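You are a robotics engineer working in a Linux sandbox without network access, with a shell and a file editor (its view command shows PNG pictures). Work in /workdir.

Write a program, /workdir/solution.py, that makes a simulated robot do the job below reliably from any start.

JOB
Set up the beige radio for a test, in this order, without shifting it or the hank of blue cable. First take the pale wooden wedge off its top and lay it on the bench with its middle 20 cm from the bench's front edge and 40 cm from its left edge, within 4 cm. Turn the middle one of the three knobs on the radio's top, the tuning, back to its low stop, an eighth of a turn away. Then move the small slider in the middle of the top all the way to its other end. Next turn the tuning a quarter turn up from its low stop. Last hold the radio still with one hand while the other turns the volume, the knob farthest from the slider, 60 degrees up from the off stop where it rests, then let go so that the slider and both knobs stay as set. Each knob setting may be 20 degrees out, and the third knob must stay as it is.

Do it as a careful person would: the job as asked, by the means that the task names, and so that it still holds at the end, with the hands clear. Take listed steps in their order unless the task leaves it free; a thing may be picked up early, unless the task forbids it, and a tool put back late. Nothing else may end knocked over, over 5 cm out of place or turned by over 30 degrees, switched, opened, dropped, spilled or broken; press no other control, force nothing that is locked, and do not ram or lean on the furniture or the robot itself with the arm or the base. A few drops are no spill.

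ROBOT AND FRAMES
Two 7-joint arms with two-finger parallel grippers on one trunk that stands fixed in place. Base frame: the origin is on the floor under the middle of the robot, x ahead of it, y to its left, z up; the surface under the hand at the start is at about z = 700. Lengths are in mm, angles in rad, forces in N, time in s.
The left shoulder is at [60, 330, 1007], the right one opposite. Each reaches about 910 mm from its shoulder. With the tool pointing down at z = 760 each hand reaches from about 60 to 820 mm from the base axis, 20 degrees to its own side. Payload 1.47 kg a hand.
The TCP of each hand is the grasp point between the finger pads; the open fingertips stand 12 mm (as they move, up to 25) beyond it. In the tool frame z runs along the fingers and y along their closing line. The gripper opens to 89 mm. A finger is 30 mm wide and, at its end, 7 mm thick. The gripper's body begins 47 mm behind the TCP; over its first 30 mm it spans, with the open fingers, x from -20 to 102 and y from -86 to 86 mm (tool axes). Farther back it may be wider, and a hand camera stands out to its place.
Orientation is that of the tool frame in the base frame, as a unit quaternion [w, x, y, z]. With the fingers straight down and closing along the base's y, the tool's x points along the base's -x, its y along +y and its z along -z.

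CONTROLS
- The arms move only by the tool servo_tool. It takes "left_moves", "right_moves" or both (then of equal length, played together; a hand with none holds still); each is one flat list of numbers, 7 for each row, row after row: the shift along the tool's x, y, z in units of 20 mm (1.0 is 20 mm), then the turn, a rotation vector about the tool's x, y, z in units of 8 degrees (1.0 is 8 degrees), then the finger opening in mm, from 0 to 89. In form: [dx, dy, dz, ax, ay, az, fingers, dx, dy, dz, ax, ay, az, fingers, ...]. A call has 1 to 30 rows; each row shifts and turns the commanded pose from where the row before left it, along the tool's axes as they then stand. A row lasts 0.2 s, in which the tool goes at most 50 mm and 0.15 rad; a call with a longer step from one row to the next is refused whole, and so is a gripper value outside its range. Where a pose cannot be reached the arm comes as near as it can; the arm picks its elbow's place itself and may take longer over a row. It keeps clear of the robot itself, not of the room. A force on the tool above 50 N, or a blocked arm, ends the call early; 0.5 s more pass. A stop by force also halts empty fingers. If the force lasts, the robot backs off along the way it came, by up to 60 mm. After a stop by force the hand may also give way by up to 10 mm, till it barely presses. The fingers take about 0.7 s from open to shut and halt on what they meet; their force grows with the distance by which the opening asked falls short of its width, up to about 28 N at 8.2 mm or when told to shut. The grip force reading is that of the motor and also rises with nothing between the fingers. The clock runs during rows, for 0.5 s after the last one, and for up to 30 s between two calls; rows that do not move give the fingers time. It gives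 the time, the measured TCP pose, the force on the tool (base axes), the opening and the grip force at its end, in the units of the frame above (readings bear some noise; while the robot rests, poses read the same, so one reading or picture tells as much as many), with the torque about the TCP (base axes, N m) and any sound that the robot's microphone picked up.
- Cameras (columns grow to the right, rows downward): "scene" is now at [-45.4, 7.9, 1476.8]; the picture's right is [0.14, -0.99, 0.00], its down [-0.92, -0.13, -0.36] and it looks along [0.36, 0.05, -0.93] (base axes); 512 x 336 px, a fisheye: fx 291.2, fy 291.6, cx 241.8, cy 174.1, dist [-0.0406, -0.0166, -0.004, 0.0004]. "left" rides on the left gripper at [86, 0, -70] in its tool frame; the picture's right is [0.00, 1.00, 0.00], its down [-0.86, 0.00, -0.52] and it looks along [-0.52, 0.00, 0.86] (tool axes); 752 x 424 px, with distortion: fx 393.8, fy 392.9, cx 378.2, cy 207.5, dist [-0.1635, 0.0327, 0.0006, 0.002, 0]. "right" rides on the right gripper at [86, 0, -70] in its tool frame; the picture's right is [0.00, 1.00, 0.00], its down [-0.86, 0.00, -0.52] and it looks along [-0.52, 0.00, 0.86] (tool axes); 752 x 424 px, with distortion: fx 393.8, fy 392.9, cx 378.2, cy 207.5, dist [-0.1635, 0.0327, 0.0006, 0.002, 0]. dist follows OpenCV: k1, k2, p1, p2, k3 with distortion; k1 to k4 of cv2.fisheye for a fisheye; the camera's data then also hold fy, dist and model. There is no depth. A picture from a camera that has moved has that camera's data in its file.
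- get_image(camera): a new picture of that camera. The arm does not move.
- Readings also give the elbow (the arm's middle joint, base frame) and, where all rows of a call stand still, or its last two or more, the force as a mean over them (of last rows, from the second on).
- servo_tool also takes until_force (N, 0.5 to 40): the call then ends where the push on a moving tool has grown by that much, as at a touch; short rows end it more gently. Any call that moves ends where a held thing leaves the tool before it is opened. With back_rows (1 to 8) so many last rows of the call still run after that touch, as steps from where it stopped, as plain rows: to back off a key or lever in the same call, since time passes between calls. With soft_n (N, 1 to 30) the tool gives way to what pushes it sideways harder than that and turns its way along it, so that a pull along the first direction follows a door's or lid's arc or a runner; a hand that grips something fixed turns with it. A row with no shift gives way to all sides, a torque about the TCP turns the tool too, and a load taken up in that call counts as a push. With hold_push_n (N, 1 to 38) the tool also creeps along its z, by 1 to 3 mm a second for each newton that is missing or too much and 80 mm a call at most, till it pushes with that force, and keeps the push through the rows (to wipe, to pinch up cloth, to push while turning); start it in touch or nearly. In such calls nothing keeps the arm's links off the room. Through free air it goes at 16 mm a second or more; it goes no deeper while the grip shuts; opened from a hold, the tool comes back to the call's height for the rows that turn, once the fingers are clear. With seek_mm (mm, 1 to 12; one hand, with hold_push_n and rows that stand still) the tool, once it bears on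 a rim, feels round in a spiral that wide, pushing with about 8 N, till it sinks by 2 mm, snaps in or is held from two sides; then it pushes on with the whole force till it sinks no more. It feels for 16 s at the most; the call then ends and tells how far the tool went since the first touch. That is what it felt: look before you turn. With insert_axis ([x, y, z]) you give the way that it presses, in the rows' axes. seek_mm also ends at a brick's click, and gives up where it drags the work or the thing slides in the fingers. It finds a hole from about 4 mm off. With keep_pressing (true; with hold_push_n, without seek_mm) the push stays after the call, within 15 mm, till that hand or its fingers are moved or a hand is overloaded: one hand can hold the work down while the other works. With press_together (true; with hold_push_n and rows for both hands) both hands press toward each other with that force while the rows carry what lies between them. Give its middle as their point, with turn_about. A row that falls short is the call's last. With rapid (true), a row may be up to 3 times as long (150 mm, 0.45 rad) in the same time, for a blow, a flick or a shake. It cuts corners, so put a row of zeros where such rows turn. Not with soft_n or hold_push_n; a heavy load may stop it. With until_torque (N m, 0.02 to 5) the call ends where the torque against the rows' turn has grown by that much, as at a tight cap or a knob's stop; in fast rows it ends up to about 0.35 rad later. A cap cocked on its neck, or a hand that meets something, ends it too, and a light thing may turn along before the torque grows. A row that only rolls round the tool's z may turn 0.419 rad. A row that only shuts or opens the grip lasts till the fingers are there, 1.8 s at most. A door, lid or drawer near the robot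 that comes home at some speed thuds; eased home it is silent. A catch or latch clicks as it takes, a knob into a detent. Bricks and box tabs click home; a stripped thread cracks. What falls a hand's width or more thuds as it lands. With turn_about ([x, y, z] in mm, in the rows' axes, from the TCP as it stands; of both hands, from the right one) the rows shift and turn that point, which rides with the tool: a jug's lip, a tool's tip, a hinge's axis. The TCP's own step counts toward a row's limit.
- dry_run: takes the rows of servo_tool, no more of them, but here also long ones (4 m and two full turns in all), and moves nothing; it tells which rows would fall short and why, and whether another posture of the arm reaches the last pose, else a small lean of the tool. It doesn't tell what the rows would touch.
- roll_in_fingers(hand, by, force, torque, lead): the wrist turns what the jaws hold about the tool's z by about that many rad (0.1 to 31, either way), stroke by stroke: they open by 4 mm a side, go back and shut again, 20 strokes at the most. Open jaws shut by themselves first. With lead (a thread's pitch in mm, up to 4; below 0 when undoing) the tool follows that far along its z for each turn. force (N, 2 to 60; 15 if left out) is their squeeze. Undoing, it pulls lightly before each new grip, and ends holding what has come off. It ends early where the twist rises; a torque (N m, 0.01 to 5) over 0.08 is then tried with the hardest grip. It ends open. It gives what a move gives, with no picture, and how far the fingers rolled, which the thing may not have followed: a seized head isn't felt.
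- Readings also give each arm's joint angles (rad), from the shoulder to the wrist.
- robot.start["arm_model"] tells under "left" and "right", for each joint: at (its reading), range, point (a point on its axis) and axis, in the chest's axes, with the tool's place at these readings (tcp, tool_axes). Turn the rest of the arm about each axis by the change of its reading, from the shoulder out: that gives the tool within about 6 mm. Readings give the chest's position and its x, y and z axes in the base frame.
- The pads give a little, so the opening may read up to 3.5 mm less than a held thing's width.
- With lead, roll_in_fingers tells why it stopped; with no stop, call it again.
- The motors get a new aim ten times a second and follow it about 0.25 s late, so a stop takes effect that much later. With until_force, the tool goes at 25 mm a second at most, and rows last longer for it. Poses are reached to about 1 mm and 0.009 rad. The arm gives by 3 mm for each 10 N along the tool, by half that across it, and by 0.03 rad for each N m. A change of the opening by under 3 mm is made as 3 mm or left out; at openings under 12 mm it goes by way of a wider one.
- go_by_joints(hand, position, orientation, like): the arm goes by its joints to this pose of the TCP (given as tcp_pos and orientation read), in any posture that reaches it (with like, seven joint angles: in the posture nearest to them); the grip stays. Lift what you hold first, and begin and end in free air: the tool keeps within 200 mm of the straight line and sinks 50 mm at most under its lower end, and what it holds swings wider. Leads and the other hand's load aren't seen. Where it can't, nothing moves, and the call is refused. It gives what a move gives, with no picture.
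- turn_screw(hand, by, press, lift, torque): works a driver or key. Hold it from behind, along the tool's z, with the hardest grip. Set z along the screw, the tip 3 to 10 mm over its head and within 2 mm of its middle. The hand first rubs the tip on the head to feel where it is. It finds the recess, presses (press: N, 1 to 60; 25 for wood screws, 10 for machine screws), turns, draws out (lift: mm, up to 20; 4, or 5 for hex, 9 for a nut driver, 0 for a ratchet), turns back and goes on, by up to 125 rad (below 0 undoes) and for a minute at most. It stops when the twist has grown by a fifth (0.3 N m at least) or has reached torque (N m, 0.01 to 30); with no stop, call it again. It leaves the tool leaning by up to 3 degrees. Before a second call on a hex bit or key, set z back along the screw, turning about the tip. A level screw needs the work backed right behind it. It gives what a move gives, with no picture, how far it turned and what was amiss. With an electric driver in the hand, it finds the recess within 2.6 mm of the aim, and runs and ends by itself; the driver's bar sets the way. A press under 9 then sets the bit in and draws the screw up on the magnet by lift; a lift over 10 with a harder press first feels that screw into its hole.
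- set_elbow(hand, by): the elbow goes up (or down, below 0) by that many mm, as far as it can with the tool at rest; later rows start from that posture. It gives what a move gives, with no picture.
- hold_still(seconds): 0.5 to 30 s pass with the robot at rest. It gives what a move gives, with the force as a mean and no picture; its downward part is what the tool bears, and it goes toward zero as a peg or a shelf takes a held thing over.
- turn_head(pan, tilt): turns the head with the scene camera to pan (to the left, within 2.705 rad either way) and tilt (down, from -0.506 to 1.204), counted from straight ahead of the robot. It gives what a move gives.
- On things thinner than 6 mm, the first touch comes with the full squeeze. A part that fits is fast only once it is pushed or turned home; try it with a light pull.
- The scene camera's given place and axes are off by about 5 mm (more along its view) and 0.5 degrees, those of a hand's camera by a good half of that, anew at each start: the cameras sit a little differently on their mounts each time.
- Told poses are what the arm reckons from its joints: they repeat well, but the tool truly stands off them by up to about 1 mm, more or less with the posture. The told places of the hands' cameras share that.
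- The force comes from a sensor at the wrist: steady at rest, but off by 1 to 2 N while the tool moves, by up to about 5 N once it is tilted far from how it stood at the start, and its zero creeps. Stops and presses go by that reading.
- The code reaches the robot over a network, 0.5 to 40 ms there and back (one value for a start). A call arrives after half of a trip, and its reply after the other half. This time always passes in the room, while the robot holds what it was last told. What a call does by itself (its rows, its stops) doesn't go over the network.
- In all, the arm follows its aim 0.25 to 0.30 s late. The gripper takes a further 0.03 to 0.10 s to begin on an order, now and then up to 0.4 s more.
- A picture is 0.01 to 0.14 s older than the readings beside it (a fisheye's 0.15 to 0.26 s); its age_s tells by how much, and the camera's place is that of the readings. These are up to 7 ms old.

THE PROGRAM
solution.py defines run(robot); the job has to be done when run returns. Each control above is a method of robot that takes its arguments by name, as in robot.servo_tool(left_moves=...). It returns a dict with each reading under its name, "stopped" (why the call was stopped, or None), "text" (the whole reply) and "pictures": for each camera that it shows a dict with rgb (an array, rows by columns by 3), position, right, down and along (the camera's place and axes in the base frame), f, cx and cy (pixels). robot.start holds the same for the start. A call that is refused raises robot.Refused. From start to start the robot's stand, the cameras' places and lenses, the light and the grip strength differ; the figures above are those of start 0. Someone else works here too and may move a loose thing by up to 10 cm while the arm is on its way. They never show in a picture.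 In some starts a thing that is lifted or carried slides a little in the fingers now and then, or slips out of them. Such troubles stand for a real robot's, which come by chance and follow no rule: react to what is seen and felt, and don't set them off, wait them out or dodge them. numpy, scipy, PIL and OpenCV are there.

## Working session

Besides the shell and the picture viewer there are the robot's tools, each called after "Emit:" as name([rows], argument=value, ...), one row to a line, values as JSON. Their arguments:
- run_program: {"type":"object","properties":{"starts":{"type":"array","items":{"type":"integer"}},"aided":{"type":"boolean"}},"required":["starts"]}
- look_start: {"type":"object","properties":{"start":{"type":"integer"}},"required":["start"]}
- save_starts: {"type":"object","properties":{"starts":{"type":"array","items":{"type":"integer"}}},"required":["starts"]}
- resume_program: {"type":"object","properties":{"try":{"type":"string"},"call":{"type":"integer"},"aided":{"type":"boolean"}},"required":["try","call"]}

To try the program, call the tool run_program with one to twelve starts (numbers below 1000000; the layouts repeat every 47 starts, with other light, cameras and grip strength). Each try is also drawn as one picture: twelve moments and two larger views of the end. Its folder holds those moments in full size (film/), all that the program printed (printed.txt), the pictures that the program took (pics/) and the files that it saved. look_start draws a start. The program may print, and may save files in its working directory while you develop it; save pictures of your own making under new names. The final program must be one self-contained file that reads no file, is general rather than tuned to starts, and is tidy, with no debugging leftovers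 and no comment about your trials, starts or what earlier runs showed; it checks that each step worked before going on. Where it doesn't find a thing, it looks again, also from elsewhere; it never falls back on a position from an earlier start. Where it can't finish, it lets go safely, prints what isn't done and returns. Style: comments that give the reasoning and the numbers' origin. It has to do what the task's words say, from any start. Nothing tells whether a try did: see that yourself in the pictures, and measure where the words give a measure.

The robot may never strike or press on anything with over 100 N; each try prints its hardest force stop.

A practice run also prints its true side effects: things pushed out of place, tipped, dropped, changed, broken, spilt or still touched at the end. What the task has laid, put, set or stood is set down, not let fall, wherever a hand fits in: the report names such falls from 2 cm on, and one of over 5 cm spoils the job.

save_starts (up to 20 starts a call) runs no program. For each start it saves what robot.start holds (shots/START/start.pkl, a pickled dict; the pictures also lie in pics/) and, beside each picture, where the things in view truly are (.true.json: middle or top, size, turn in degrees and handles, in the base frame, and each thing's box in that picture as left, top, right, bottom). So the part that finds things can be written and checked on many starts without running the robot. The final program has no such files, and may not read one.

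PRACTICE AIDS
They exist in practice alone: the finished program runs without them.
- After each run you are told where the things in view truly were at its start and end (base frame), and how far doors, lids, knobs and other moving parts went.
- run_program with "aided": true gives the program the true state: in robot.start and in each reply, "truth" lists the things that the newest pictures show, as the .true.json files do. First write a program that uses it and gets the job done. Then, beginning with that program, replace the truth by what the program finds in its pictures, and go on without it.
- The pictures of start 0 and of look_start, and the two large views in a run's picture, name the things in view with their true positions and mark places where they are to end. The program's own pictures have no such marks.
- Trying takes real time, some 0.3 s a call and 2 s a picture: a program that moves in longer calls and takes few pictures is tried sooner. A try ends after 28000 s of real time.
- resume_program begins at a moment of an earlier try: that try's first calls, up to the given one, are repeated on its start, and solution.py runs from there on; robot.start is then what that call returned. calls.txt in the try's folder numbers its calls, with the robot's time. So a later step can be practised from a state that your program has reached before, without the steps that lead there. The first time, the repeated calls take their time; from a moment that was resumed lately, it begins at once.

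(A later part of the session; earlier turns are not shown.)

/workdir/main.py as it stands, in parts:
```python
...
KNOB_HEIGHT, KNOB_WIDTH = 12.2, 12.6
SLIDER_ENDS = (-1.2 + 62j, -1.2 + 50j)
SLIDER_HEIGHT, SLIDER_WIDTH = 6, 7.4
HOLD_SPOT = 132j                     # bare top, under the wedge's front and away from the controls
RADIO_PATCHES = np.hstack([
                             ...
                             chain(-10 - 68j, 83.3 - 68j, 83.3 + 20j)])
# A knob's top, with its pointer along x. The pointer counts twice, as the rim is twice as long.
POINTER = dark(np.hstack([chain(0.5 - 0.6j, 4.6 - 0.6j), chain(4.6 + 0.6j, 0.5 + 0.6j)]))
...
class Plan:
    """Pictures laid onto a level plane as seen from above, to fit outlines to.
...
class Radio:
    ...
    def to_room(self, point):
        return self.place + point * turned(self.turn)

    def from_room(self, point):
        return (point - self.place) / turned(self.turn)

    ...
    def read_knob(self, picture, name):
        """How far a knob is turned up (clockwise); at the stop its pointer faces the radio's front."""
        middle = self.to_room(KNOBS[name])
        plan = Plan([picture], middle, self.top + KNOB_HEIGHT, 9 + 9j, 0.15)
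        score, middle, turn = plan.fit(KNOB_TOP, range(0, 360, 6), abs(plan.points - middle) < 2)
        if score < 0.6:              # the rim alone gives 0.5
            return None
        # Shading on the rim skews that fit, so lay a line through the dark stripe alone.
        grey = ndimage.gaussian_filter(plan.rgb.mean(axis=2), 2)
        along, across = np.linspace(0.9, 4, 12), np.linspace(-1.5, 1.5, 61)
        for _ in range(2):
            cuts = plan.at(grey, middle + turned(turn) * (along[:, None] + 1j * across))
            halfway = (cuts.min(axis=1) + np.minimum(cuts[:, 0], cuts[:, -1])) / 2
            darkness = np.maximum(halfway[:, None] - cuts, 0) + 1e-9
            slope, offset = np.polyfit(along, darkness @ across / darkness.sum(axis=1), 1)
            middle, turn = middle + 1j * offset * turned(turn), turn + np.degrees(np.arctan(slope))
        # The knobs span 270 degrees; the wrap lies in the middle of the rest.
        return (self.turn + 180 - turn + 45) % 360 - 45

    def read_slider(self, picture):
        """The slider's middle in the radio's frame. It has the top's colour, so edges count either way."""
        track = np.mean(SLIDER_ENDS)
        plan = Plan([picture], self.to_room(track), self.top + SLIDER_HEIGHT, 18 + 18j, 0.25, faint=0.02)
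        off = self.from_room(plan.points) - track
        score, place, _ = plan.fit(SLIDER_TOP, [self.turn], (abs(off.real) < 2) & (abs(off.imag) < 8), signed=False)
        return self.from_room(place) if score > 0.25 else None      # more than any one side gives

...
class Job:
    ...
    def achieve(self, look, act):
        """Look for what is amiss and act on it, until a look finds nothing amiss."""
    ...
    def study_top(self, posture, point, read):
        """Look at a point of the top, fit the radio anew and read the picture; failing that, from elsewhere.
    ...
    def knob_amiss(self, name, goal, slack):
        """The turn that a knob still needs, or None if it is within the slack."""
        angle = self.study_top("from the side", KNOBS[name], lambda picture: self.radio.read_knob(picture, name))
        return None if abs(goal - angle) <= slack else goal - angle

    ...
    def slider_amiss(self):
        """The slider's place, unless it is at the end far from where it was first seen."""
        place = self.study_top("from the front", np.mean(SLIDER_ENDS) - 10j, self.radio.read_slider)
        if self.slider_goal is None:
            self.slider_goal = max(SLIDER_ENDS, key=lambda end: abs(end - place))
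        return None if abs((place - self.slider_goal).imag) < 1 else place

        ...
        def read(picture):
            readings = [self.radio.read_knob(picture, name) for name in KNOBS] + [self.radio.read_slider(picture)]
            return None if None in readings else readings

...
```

```bash
cd /workdir; for d in runs/012_start45 runs/015_start50 runs/015_start47; do echo $d; grep -A1 "fit n97" $d/log.txt | grep -v "^--" | paste - - | awk '{print $4,$9,$10}' | tr '\n' ' '; echo; done; cat off.py | head -30; ls runs/012_start45 | head -40 | tr '\n' ' '
```

```text
runs/012_start45
0.75 ('tone', -0.7) 0.86 ('tuning', 45.0) 0.87 ('tuning', 0.3) 0.88 ('tuning', -0.3) 0.87 ('tuning', 91.3) 0.90 ('volume', -1.3) 0.89 ('volume', -1.4) 0.88 ('volume', 72.3) 0.87 ('volume', 68.7) 0.87 ('volume', 60.6) 0.93 ('tone', -0.3) 0.92 ('tuning', 91.7) 0.90 ('volume', 57.2) 
runs/015_start50
0.79 ('tone', -0.2) 0.89 ('tuning', 45.6) 0.91 ('tuning', 0.3) 0.91 ('tuning', -0.0) 0.91 ('tuning', 91.9) 0.92 ('volume', -0.2) 0.92 ('volume', 0.7) 0.91 ('volume', 60.8) 0.93 ('tone', 0.9) 0.93 ('tuning', 92.3) 0.89 ('volume', 61.3) 
runs/015_start47
0.82 ('tone', 1.4) 0.91 ('tuning', 44.6) 0.93 ('tuning', 1.3) 0.91 ('tuning', -0.3) 0.91 ('tuning', 89.8) 0.92 ('volume', -0.6) 0.91 ('volume', 1.0) 0.92 ('volume', 58.9) 0.95 ('tone', -0.7) 0.94 ('tuning', 89.6) 0.92 ('volume', 59.8) 
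import pickle,time,numpy as np
from cam import load,save
np.set_printoptions(precision=1,suppress=True,linewidth=200)
S=[0,1,3,4,5,6,7,8,9,10,11,12]
def truth(s,n,name,run='008'):
    o=pickle.load(open(f'runs/{run}_start{s}/{n}.pkl','rb'))
    t=[t for t in o['truth'] if name in t['name']]
    return t[0] if t else None
def K(s): 
    c=truth(s,'v4','tuning')['centre'];return complex(c[0]-.3,c[1])
def f(c): return '%5.1f%+5.1f'%(c.real,c.imag)
calls.txt film film.png log.txt p004.pkl p006.pkl p010.pkl p012.pkl p016.pkl p018.pkl p020.pkl p022.pkl p024.pkl p026.pkl p028.pkl p052.pkl p056.pkl p058.pkl p075.pkl p079.pkl p089.pkl p093.pkl p114.pkl p116.pkl p132.pkl p149.pkl p163.pkl p172.pkl p178.pkl p180.pkl pics printed.txt solution.py 
```

```bash
cd /workdir; python3 - <<'E'
s=open('main.py').read()
def rep(a,b):
    global s
    assert s.count(a)==1,(s.count(a),a)
    s=s.replace(a,b)
rep("The pointer counts twice, as the rim is twice as long.","The pointer counts twice, as the rim is far longer.")
rep("# the rim alone gives 0.5","# less than the rim alone gives: the knob is hidden or out of view")
open('main.py','w').write(s)
E
sed -n '/^# -* the job/,$p' main.py
```

```text
# ------------------------------------------------------------------ the job

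TRIES = 4
CLEAR_HEIGHT = 190      # over the radio's top: 50 mm of sinking and the open gripper's 86 still clear the cable
HOVER = 30              # fingertips over the radio's top: above the knobs and the cable's 23 mm
WEDGE_LEAN = 55         # keeps the fingers' upper corners off the cable that lies right behind the wedge
FRONT_LEAN = 35         # the camera then looks almost straight down
# At 45 degrees the fingers' corners form a V that takes one knob and slopes
# away over its neighbours. That needs the fingers to close across the row, while
# the arm's reach bounds the heading at 80: so headings of 57 to 80 make a stroke.
KNOB_LEAN, KNOB_HEADING, KNOB_STROKE = 45, 68.5, 23
HOLD_FORCE = 8          # well above the 3 N that slide the bare radio


class Job:
    def __init__(self, robot):
        self.left, self.right = Hand(robot, "left"), Hand(robot, "right")
        self.radio = Radio()
        self.top_felt = None         # the top's height for the fingers; a touch betters the pictures' value
        self.goal = None
        self.slider_goal = None
        self.tone_before = None
        self.release = None          # the opening that frees what the right hand holds
        self.carrying = self.wedge_laid = self.holding = False

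    def achieve(self, look, act):
        """Look for what is amiss and act on it, until a look finds nothing amiss."""
        for tries_left in range(TRIES, -1, -1):
            amiss = look()
            if amiss is None:
                return
            if tries_left:
                try:
                    act(amiss)
                except Trouble as trouble:
                    print(f"Looking again, because {trouble}.")
                    self.let_go()
        raise Trouble(f"it was still amiss after {TRIES} tries")

    def let_go(self):
        """Free the right hand without dropping or dragging anything, and lift it off."""
        if self.carrying and self.right.gap() > self.right.opening + 3:
            self.set_down()
        if self.release is not None:
            self.right.grip(self.release)
        self.carrying, self.release = False, None
        self.right.rise(min(self.right.place[2] + 60, self.radio.top + CLEAR_HEIGHT))

    def withdraw(self):
        self.let_go()
        for hand in (self.right, self.left):
            hand.rise(self.radio.top + CLEAR_HEIGHT)

    def face(self, posture):
        """Bring the right arm into a posture, high in front of the radio; give the axes to look with."""
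        lean, heading = (FRONT_LEAN, 0) if posture == "from the front" else (KNOB_LEAN, KNOB_HEADING)
        axes = attitude(lean, self.radio.turn + heading)
        self.right.change_posture(posture, xyz(self.radio.to_room(-70 + 20j), self.radio.top + CLEAR_HEIGHT), axes)
        return axes

    def study_top(self, posture, point, read):
        """Look at a point of the top, fit the radio anew and read the picture; failing that, from elsewhere.

        Looking in the posture that then does the work cancels most of the arm's own error.
        """
        for aside, distance in ((0, 180), (-15 + 20j, 210), (-10 - 25j, 195), (-30, 300)):
            axes = self.face(posture)
            picture = self.right.look_at(self.radio.to_room(point + aside), self.radio.top, axes, distance)
            if self.radio.track([picture]) or (self.radio.spot(picture) and self.radio.track([picture])):
                reading = read(picture)
                if reading is not None:
                    return reading
        raise Trouble("the radio's controls can't be made out")

    # Finding the radio and the bench

    def find_things(self):
        # The left hand waits high on its own side, out of the right one's way, looking down at the bench's edge.
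        self.left.move(xyz(400 + 380j, BENCH_HEIGHT + 420), attitude(-22, 0, camera_ahead=False))
        self.find_radio()
        self.find_goal()

    def find_radio(self):
        # From 400 mm up, one picture covers a metre's width of the bench's far half.
        for point in (480 - 60j, 420 - 250j, 420 + 100j, 540 - 120j):
            self.right.rise(BENCH_HEIGHT + 400)
            self.right.move(xyz(point, BENCH_HEIGHT + 400), attitude(0, 0, camera_ahead=self.right.posture is not None))
            overview = self.right.picture()
            if self.radio.spot(overview) and self.survey_radio(overview):
                return
        raise Trouble("the radio isn't to be seen")

    def survey_radio(self, overview):
        """Calibrate the right camera on views that differ in roll, lean and distance, and fit the radio."""
        pictures = []
        for posture, lean, heading, distance in ((None, 12, 20, 300), ("from the side", 45, 70, 180),
                                                 ("from the side", 62, 60, 240), ("from the front", 60, 0, 230),
                                                 ("from the front", 45, 0, 175), ("from the front", 32, 0, 260)):
            if posture:
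                self.face(posture)
            axes = attitude(lean, self.radio.turn + heading, camera_ahead=self.right.posture is not None)
            pictures.append(self.right.look_at(self.radio.to_room(15 + 25j), self.radio.top, axes, distance))
        if not calibrate([overview] + pictures):
            return False
        self.radio.measure_top(pictures)
        self.top_felt = self.radio.top
        return self.radio.track(pictures)

    def find_goal(self):
        """Fit the bench's corner. Its edges agree between views, while the floor's lines below don't."""
        pictures = []
        for point in (400 + 380j, 380 + 470j, 330 + 330j, 460 + 540j, 300 + 560j):
            self.left.move(xyz(point, self.left.place[2]))
            pictures.append(self.left.picture())
            if len(pictures) > 1:
                # Glare makes the floor now brighter, now darker than the wood, but never as orange.
                plan = Plan(pictures, 480 + 400j, self.radio.top - RADIO_HEIGHT, 400 + 500j, 3, 0.04, (1.2, 0, -1))
                score, corner, turn = plan.fit(BENCH_CORNER, range(-20, 21))
                if score > 0.7:      # either edge alone gives 0.6 at most
                    self.goal = corner + WEDGE_GOAL * turned(turn)
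                    return
        raise Trouble("the bench's front left corner isn't to be seen")

    # The wedge

    def lay_wedge(self):
        self.achieve(self.misplaced_wedge, self.move_wedge)

    def misplaced_wedge(self):
        """The wedge, unless it was set down and lies within half of the task's 40 mm of its goal."""
        radio, bench = self.radio, self.radio.top - RADIO_HEIGHT
        views = [(radio.to_room(20 + 90j), radio.top, 0, 240), (self.goal, bench, 25, 300),
                 (radio.to_room(-90 + 110j), bench, 10, 340), (radio.to_room(10 + 110j), radio.top, 0, 185),
                 (radio.to_room(40j), radio.top, 0, 300), (self.goal - 60 - 120j, bench, 20, 380),
                 (radio.to_room(-60 + 220j), bench, 25, 380)]
        if self.wedge_laid:
            views.insert(0, views.pop(1))
        self.face("from the front")
        self.right.rise(radio.top + 70)
        for point, z, heading, distance in views:
            picture = self.right.look_at(point, z, attitude(FRONT_LEAN, heading), distance)
            if z > bench and not radio.track([picture]) and radio.spot(picture):
                radio.track([picture])
            wedge = radio.find_wedge(picture, on_radio=z > bench)
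            if wedge:
                return None if self.wedge_laid and abs(wedge.place - self.goal) < 20 else wedge
        raise Trouble("the wedge isn't to be seen")

    def move_wedge(self, wedge):
        self.pick_up(wedge)
        hand, bench = self.right, self.top_felt - RADIO_HEIGHT
        ahead = turned(self.radio.turn)
        # Draw it forward off the cable, lift it over the controls' height, and take it past the radio's foot.
        hand.move(hand.place + xyz(-5 * ahead, 5), step=3)
        hand.move(hand.place + xyz(-8 * ahead, 13), step=6)
        way = self.radio.from_room(wedge.place).real - (RADIO_FOOT - 50)
        if way > 0:
            hand.move(hand.place + xyz(-way * ahead, 0), step=20)
        # Heading 25 points away from the right shoulder, which leaves the forearm room near the body.
        hand.move_tips(self.goal, bench + 18, attitude(WEDGE_LEAN, 25), hand.gap(), step=20)
        if hand.gap() < hand.opening + 3:
            raise Trouble("the wedge has left the fingers")
        self.let_go()
        self.wedge_laid = True

    def pick_up(self, wedge):
        """Grip the wedge by its ends, or across if the arm can't face its side."""
        hand = self.right
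        ground = self.top_felt if wedge.on_radio else self.top_felt - RADIO_HEIGHT
        # Look again from right above it, until it is where the last picture showed it.
        for _ in range(TRIES):
            heading = (wedge.turn + 30) % 90 - 30
            by_ends = round((wedge.turn - heading) / 90) % 2 == 1
            width = WEDGE_LENGTH if by_ends else wedge.width
            axes = attitude(WEDGE_LEAN, heading)
            hand.opening = width + (10.5 if by_ends else 20)
            hand.rise(self.top_felt + HOVER + 20)
            hand.move_tips(wedge.place, self.top_felt + HOVER + 5, axes, step=25)
            if not wedge.on_radio:
                hand.lower_tips(wedge.place, ground + HOVER + 5, axes)
            before, wedge = wedge, self.radio.find_wedge(hand.picture(), wedge.on_radio)
            if wedge is None:
                raise Trouble("the wedge is no longer under the hand")
            if abs(wedge.place - before.place) < 4 and abs((wedge.turn - before.turn + 90) % 180 - 90) < 6:
                break
        else:
            raise Trouble("the wedge keeps moving")
        # The corners sit a little short of its middle, as more of the fingers' ends lies beyond them.
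        point = wedge.place - 1.5 * turned(heading)
        hand.lower_tips(point, ground + 4, axes)
        if not hand.feel(-UP, 9, 1.2) or abs(hand.tip_height() - ground) > 3.5:
            raise Trouble("the fingertips didn't touch down beside the wedge")
        ground = hand.tip_height()
        if wedge.on_radio:
            self.top_felt = ground
        hand.move_tips(point, ground + 1.5, axes, width, step=3)
        self.release = hand.opening + 6
        hand.grip(width + 2)         # meet it slowly, so that it centres itself without a knock
        hand.grip(width - 11)        # the full squeeze comes at 8.2 mm, and the pads give by up to 3.5
        if not width - 6 < hand.gap() < width + 6:
            raise Trouble("the fingers didn't close on the wedge")
        self.carrying = True

    def set_down(self):
        """Lower the wedge until something bears it. It may have slid down in the fingers, so touch all the way."""
        hand = self.right
        drop = hand.tip_height() - (self.top_felt - RADIO_HEIGHT + 5)
        hand.try_move(hand.place - max(drop, 0) * UP, step=2, until_force=2.5)
        hand.grip(hand.opening)
        hand.feel(-UP, 25, 1.2)

    # The knobs

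    def knob_amiss(self, name, goal, slack):
        """The turn that a knob still needs, or None if it is within the slack."""
        angle = self.study_top("from the side", KNOBS[name], lambda picture: self.radio.read_knob(picture, name))
        return None if abs(goal - angle) <= slack else goal - angle

    def turn_knob(self, name, angle):
        """Turn a knob clockwise in equal strokes, swinging the hand about the knob's axis."""
        hand, point = self.right, self.radio.to_room(KNOBS[name])
        z = self.top_felt + 4        # just over the knob's 2.5 mm skirt
        strokes = int(np.ceil(abs(angle) / KNOB_STROKE))
        first, last = (attitude(KNOB_LEAN, self.radio.turn + KNOB_HEADING + side * angle / strokes / 2)
                       for side in (1, -1))
        hand.opening = self.release = KNOB_WIDTH + 8.4       # 4 mm of play on either side
        hand.move_tips(point, self.top_felt + HOVER, first, step=20)
        hand.lower_tips(point, z, first)
        for _ in range(strokes):
            hand.recount()
            hand.move_tips(point, z, first)
            free = hand.force()
            hand.grip(KNOB_WIDTH - 2.6)      # under 10 N: turns the knob, yet slips at its stop
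            # A grip beside the knob's axis pulls on the radio; go where it pulls the hand.
            point += GIVE * complex(*(hand.force() - free)[:2])
            hand.move_tips(point, z, last, self.release, turn_step=2.5)
            hand.grip(self.release)
        self.let_go()

    def tuning_to_stop(self):
        self.tone_before = self.study_top("from the side", 0j, lambda picture: self.radio.read_knob(picture, "tone"))
        # Pointers read to about a degree. Eight more make up for slip and seat the knob on its stop.
        self.achieve(lambda: self.knob_amiss("tuning", 0, 3), lambda angle: self.turn_knob("tuning", angle - 8))

    def set_knob(self, name, goal):
        """Set a knob to within a third of the task's 20 degrees."""
        self.achieve(lambda: self.knob_amiss(name, goal, 7), lambda angle: self.turn_knob(name, angle))

    # The slider

    def move_slider(self):
        self.achieve(self.slider_amiss, self.push_slider)

    def slider_amiss(self):
        """The slider's place, unless it is at the end far from where it was first seen."""
        place = self.study_top("from the front", np.mean(SLIDER_ENDS) - 10j, self.radio.read_slider)
        if self.slider_goal is None:
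            self.slider_goal = max(SLIDER_ENDS, key=lambda end: abs(end - place))
        return None if abs((place - self.slider_goal).imag) < 1 else place

    def push_slider(self, place):
        """Push the slider with the flat side of the shut fingers until its end is felt."""
        hand, radio = self.right, self.radio
        way = 1j * np.sign((self.slider_goal - np.mean(SLIDER_ENDS)).imag)
        behind = FINGER_THICKNESS + SLIDER_WIDTH / 2
        # Come down 4 mm behind it; on the knobs' side there is room for only 1.3.
        begin = place - way * (behind + (4 if way.imag < 0 else 1.3))
        axes, z = attitude(FRONT_LEAN, radio.turn), self.top_felt + 2
        hand.opening = 0
        hand.move_tips(radio.to_room(begin), self.top_felt + HOVER, axes, step=20)
        hand.lower_tips(radio.to_room(begin), z, axes)
        free = hand.force()
        hand.move_tips(radio.to_room(self.slider_goal - way * behind), z, axes, step=1)
        # The slider's friction is 1.5 N and the radio's 3, so a push in between marks the end.
        direction = xyz(way * turned(radio.turn), 0)
        hand.feel(direction, 2.5, 2.3, free, step=0.5)
        hand.move(hand.place - 3 * direction, step=2)
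        self.let_go()

    # Holding the radio for the volume

    def set_volume(self):
        self.achieve(lambda: self.knob_amiss("volume", 60, 7), self.turn_volume)
        self.left.rise(self.radio.top + CLEAR_HEIGHT)
        self.left.move(xyz(self.radio.to_room(HOLD_SPOT - 150 + 250j), self.left.place[2]))

    def turn_volume(self, angle):
        if not self.holding:
            self.hold_radio()
            # The press may have settled the radio a little, so fit it again.
            angle = self.knob_amiss("volume", 60, 0) or angle
        self.turn_knob("volume", angle)

    def hold_radio(self):
        """Press the left fingertips straight down on the top; it is too deep for the gripper to span."""
        hand, radio = self.left, self.radio
        axes = attitude(FRONT_LEAN, radio.turn - 20)         # the heading along which the left arm comes
        hand.change_posture("holding", xyz(radio.to_room(HOLD_SPOT - 80 + 80j), radio.top + CLEAR_HEIGHT), axes)
        hand.rise(self.top_felt + HOVER + 30)
        hand.opening = 30            # two tips this far apart also stop the radio from turning
        hand.move_tips(radio.to_room(HOLD_SPOT), self.top_felt + HOVER + 10, axes, step=25)
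        hand.lower_tips(radio.to_room(HOLD_SPOT), self.top_felt + 4, axes)
        if not hand.feel(-UP, 20, HOLD_FORCE) or abs(hand.tip_height() - self.top_felt) > 4:
            hand.rise(self.top_felt + HOVER + 30)
            raise Trouble("the left hand didn't come to bear on the radio's top")
        self.holding = True

    def check_all(self):
        """With the hands off, see that everything has stayed as set."""
        def read(picture):
            readings = [self.radio.read_knob(picture, name) for name in KNOBS] + [self.radio.read_slider(picture)]
            return None if None in readings else readings

        tone, tuning, volume, slider = self.study_top("from the front", 20j, read)
        short = abs((slider - self.slider_goal).imag)
        print(f"Tuning {tuning:.0f}, volume {volume:.0f}, third knob moved by {tone - self.tone_before:.0f} degrees;"
              f" slider {short:.1f} mm from its end.")
        self.lay_wedge()
        if abs(tuning - 90) > 20 or abs(volume - 60) > 20 or abs(tone - self.tone_before) > 7 or short > 2:
            raise Trouble("a control isn't as it should be")


def run(robot):
    job = Job(robot)
    steps = [("find the radio and the bench's corner", job.find_things),
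             ("lay the wedge on the bench", job.lay_wedge),
             ("turn the tuning to its low stop", job.tuning_to_stop),
             ("move the slider to its other end", job.move_slider),
             ("turn the tuning a quarter turn up", lambda: job.set_knob("tuning", 90)),
             ("hold the radio and turn the volume 60 degrees up", job.set_volume),
             ("see that all stays as set", job.check_all)]
    try:
        while steps:
            steps[0][1]()
            steps.pop(0)
        print("The radio is set up.")
    except (Trouble, robot.Refused) as trouble:
        print(f"Stopped, because {trouble}. Not done: {'; '.join(name for name, _ in steps)}.")
    finally:
        job.withdraw()
```

```bash
cd /workdir; python3 - <<'E'
s=open('main.py').read()
def rep(a,b):
    global s
    assert s.count(a)==1,(s.count(a),a)
    s=s.replace(a,b)
rep('''SLIDER_ENDS = (-1.2 + 62j, -1.2 + 50j)
SLIDER_HEIGHT, SLIDER_WIDTH = 6, 7.4
''','''SLIDER_TRACK = -1.2 + 56j            # the middle of its travel, which runs along y
SLIDER_TRAVEL, SLIDER_HEIGHT, SLIDER_WIDTH = 12, 6, 7.4
''')
rep('''        track = np.mean(SLIDER_ENDS)
        plan = Plan([picture], self.to_room(track), self.top + SLIDER_HEIGHT, 18 + 18j, 0.25, faint=0.02)
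        off = self.from_room(plan.points) - track
''','''        plan = Plan([picture], self.to_room(SLIDER_TRACK), self.top + SLIDER_HEIGHT, 18 + 18j, 0.25, faint=0.02)
        off = self.from_room(plan.points) - SLIDER_TRACK
''')
rep('''        self.slider_goal = None
        self.tone''','''        self.slider_way = None       # away from the end at which the slider is first seen
        self.tone''')
rep('''    def slider_amiss(self):
        """The slider's place, unless it is at the end far from where it was first seen."""
        place = self.study_top("from the front", np.mean(SLIDER_ENDS) - 10j, self.radio.read_slider)
        if self.slider_goal is None:
            self.slider_goal = max(SLIDER_ENDS, key=lambda end: abs(end - place))
        return None if abs((place - self.slider_goal).imag) < 1 else place
''','''    def slider_amiss(self):
        """The slider's place, unless it is at its other end as nearly as a picture can tell."""
        place = self.study_top("from the front", SLIDER_TRACK - 10j, self.radio.read_slider)
        if self.slider_way is None:
            self.slider_way = 1j if place.imag < SLIDER_TRACK.imag else -1j
        return None if self.travel_left(place) < 1 else place

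    def travel_left(self, place):
        return max(SLIDER_TRAVEL / 2 - ((place - SLIDER_TRACK) / self.slider_way).real, 0)
''')
rep('''        hand, radio = self.right, self.radio
        way = 1j * np.sign((self.slider_goal - np.mean(SLIDER_ENDS)).imag)
''','''        hand, radio, way = self.right, self.radio, self.slider_way
''')
rep('''radio.to_room(self.slider_goal - way * behind)''','''radio.to_room(SLIDER_TRACK + way * (SLIDER_TRAVEL / 2 - behind))''')
rep('''        short = abs((slider - self.slider_goal).imag)
''','''        short = self.travel_left(slider)
''')
rep('''        # Pointers read to about a degree. Eight more make up for slip and seat the knob on its stop.
        self.achieve(lambda: self.knob_amiss("tuning", 0, 3),''','''        # Half a pixel at the pointer's end is 4 degrees. Eight more make up for slip and seat the knob on its stop.
        self.achieve(lambda: self.knob_amiss("tuning", 0, 4),''')
open('main.py','w').write(s)
E
grep -n "SLIDER_ENDS\|slider_goal" main.py; awk 'length>120{print FILENAME": "FNR": "length}' main.py; python3 -c "
import numpy as np; print('px mm',168/394, 'half px deg', np.degrees(0.5*168/394/3.1))"; python3 -c "import main"; cp main.py solution.py; md5sum solution.py
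```

```text
px mm 0.4263959390862944 half px deg 3.940433501800323
14dc0f121eb8af21720fbefcab1654aa  solution.py
```

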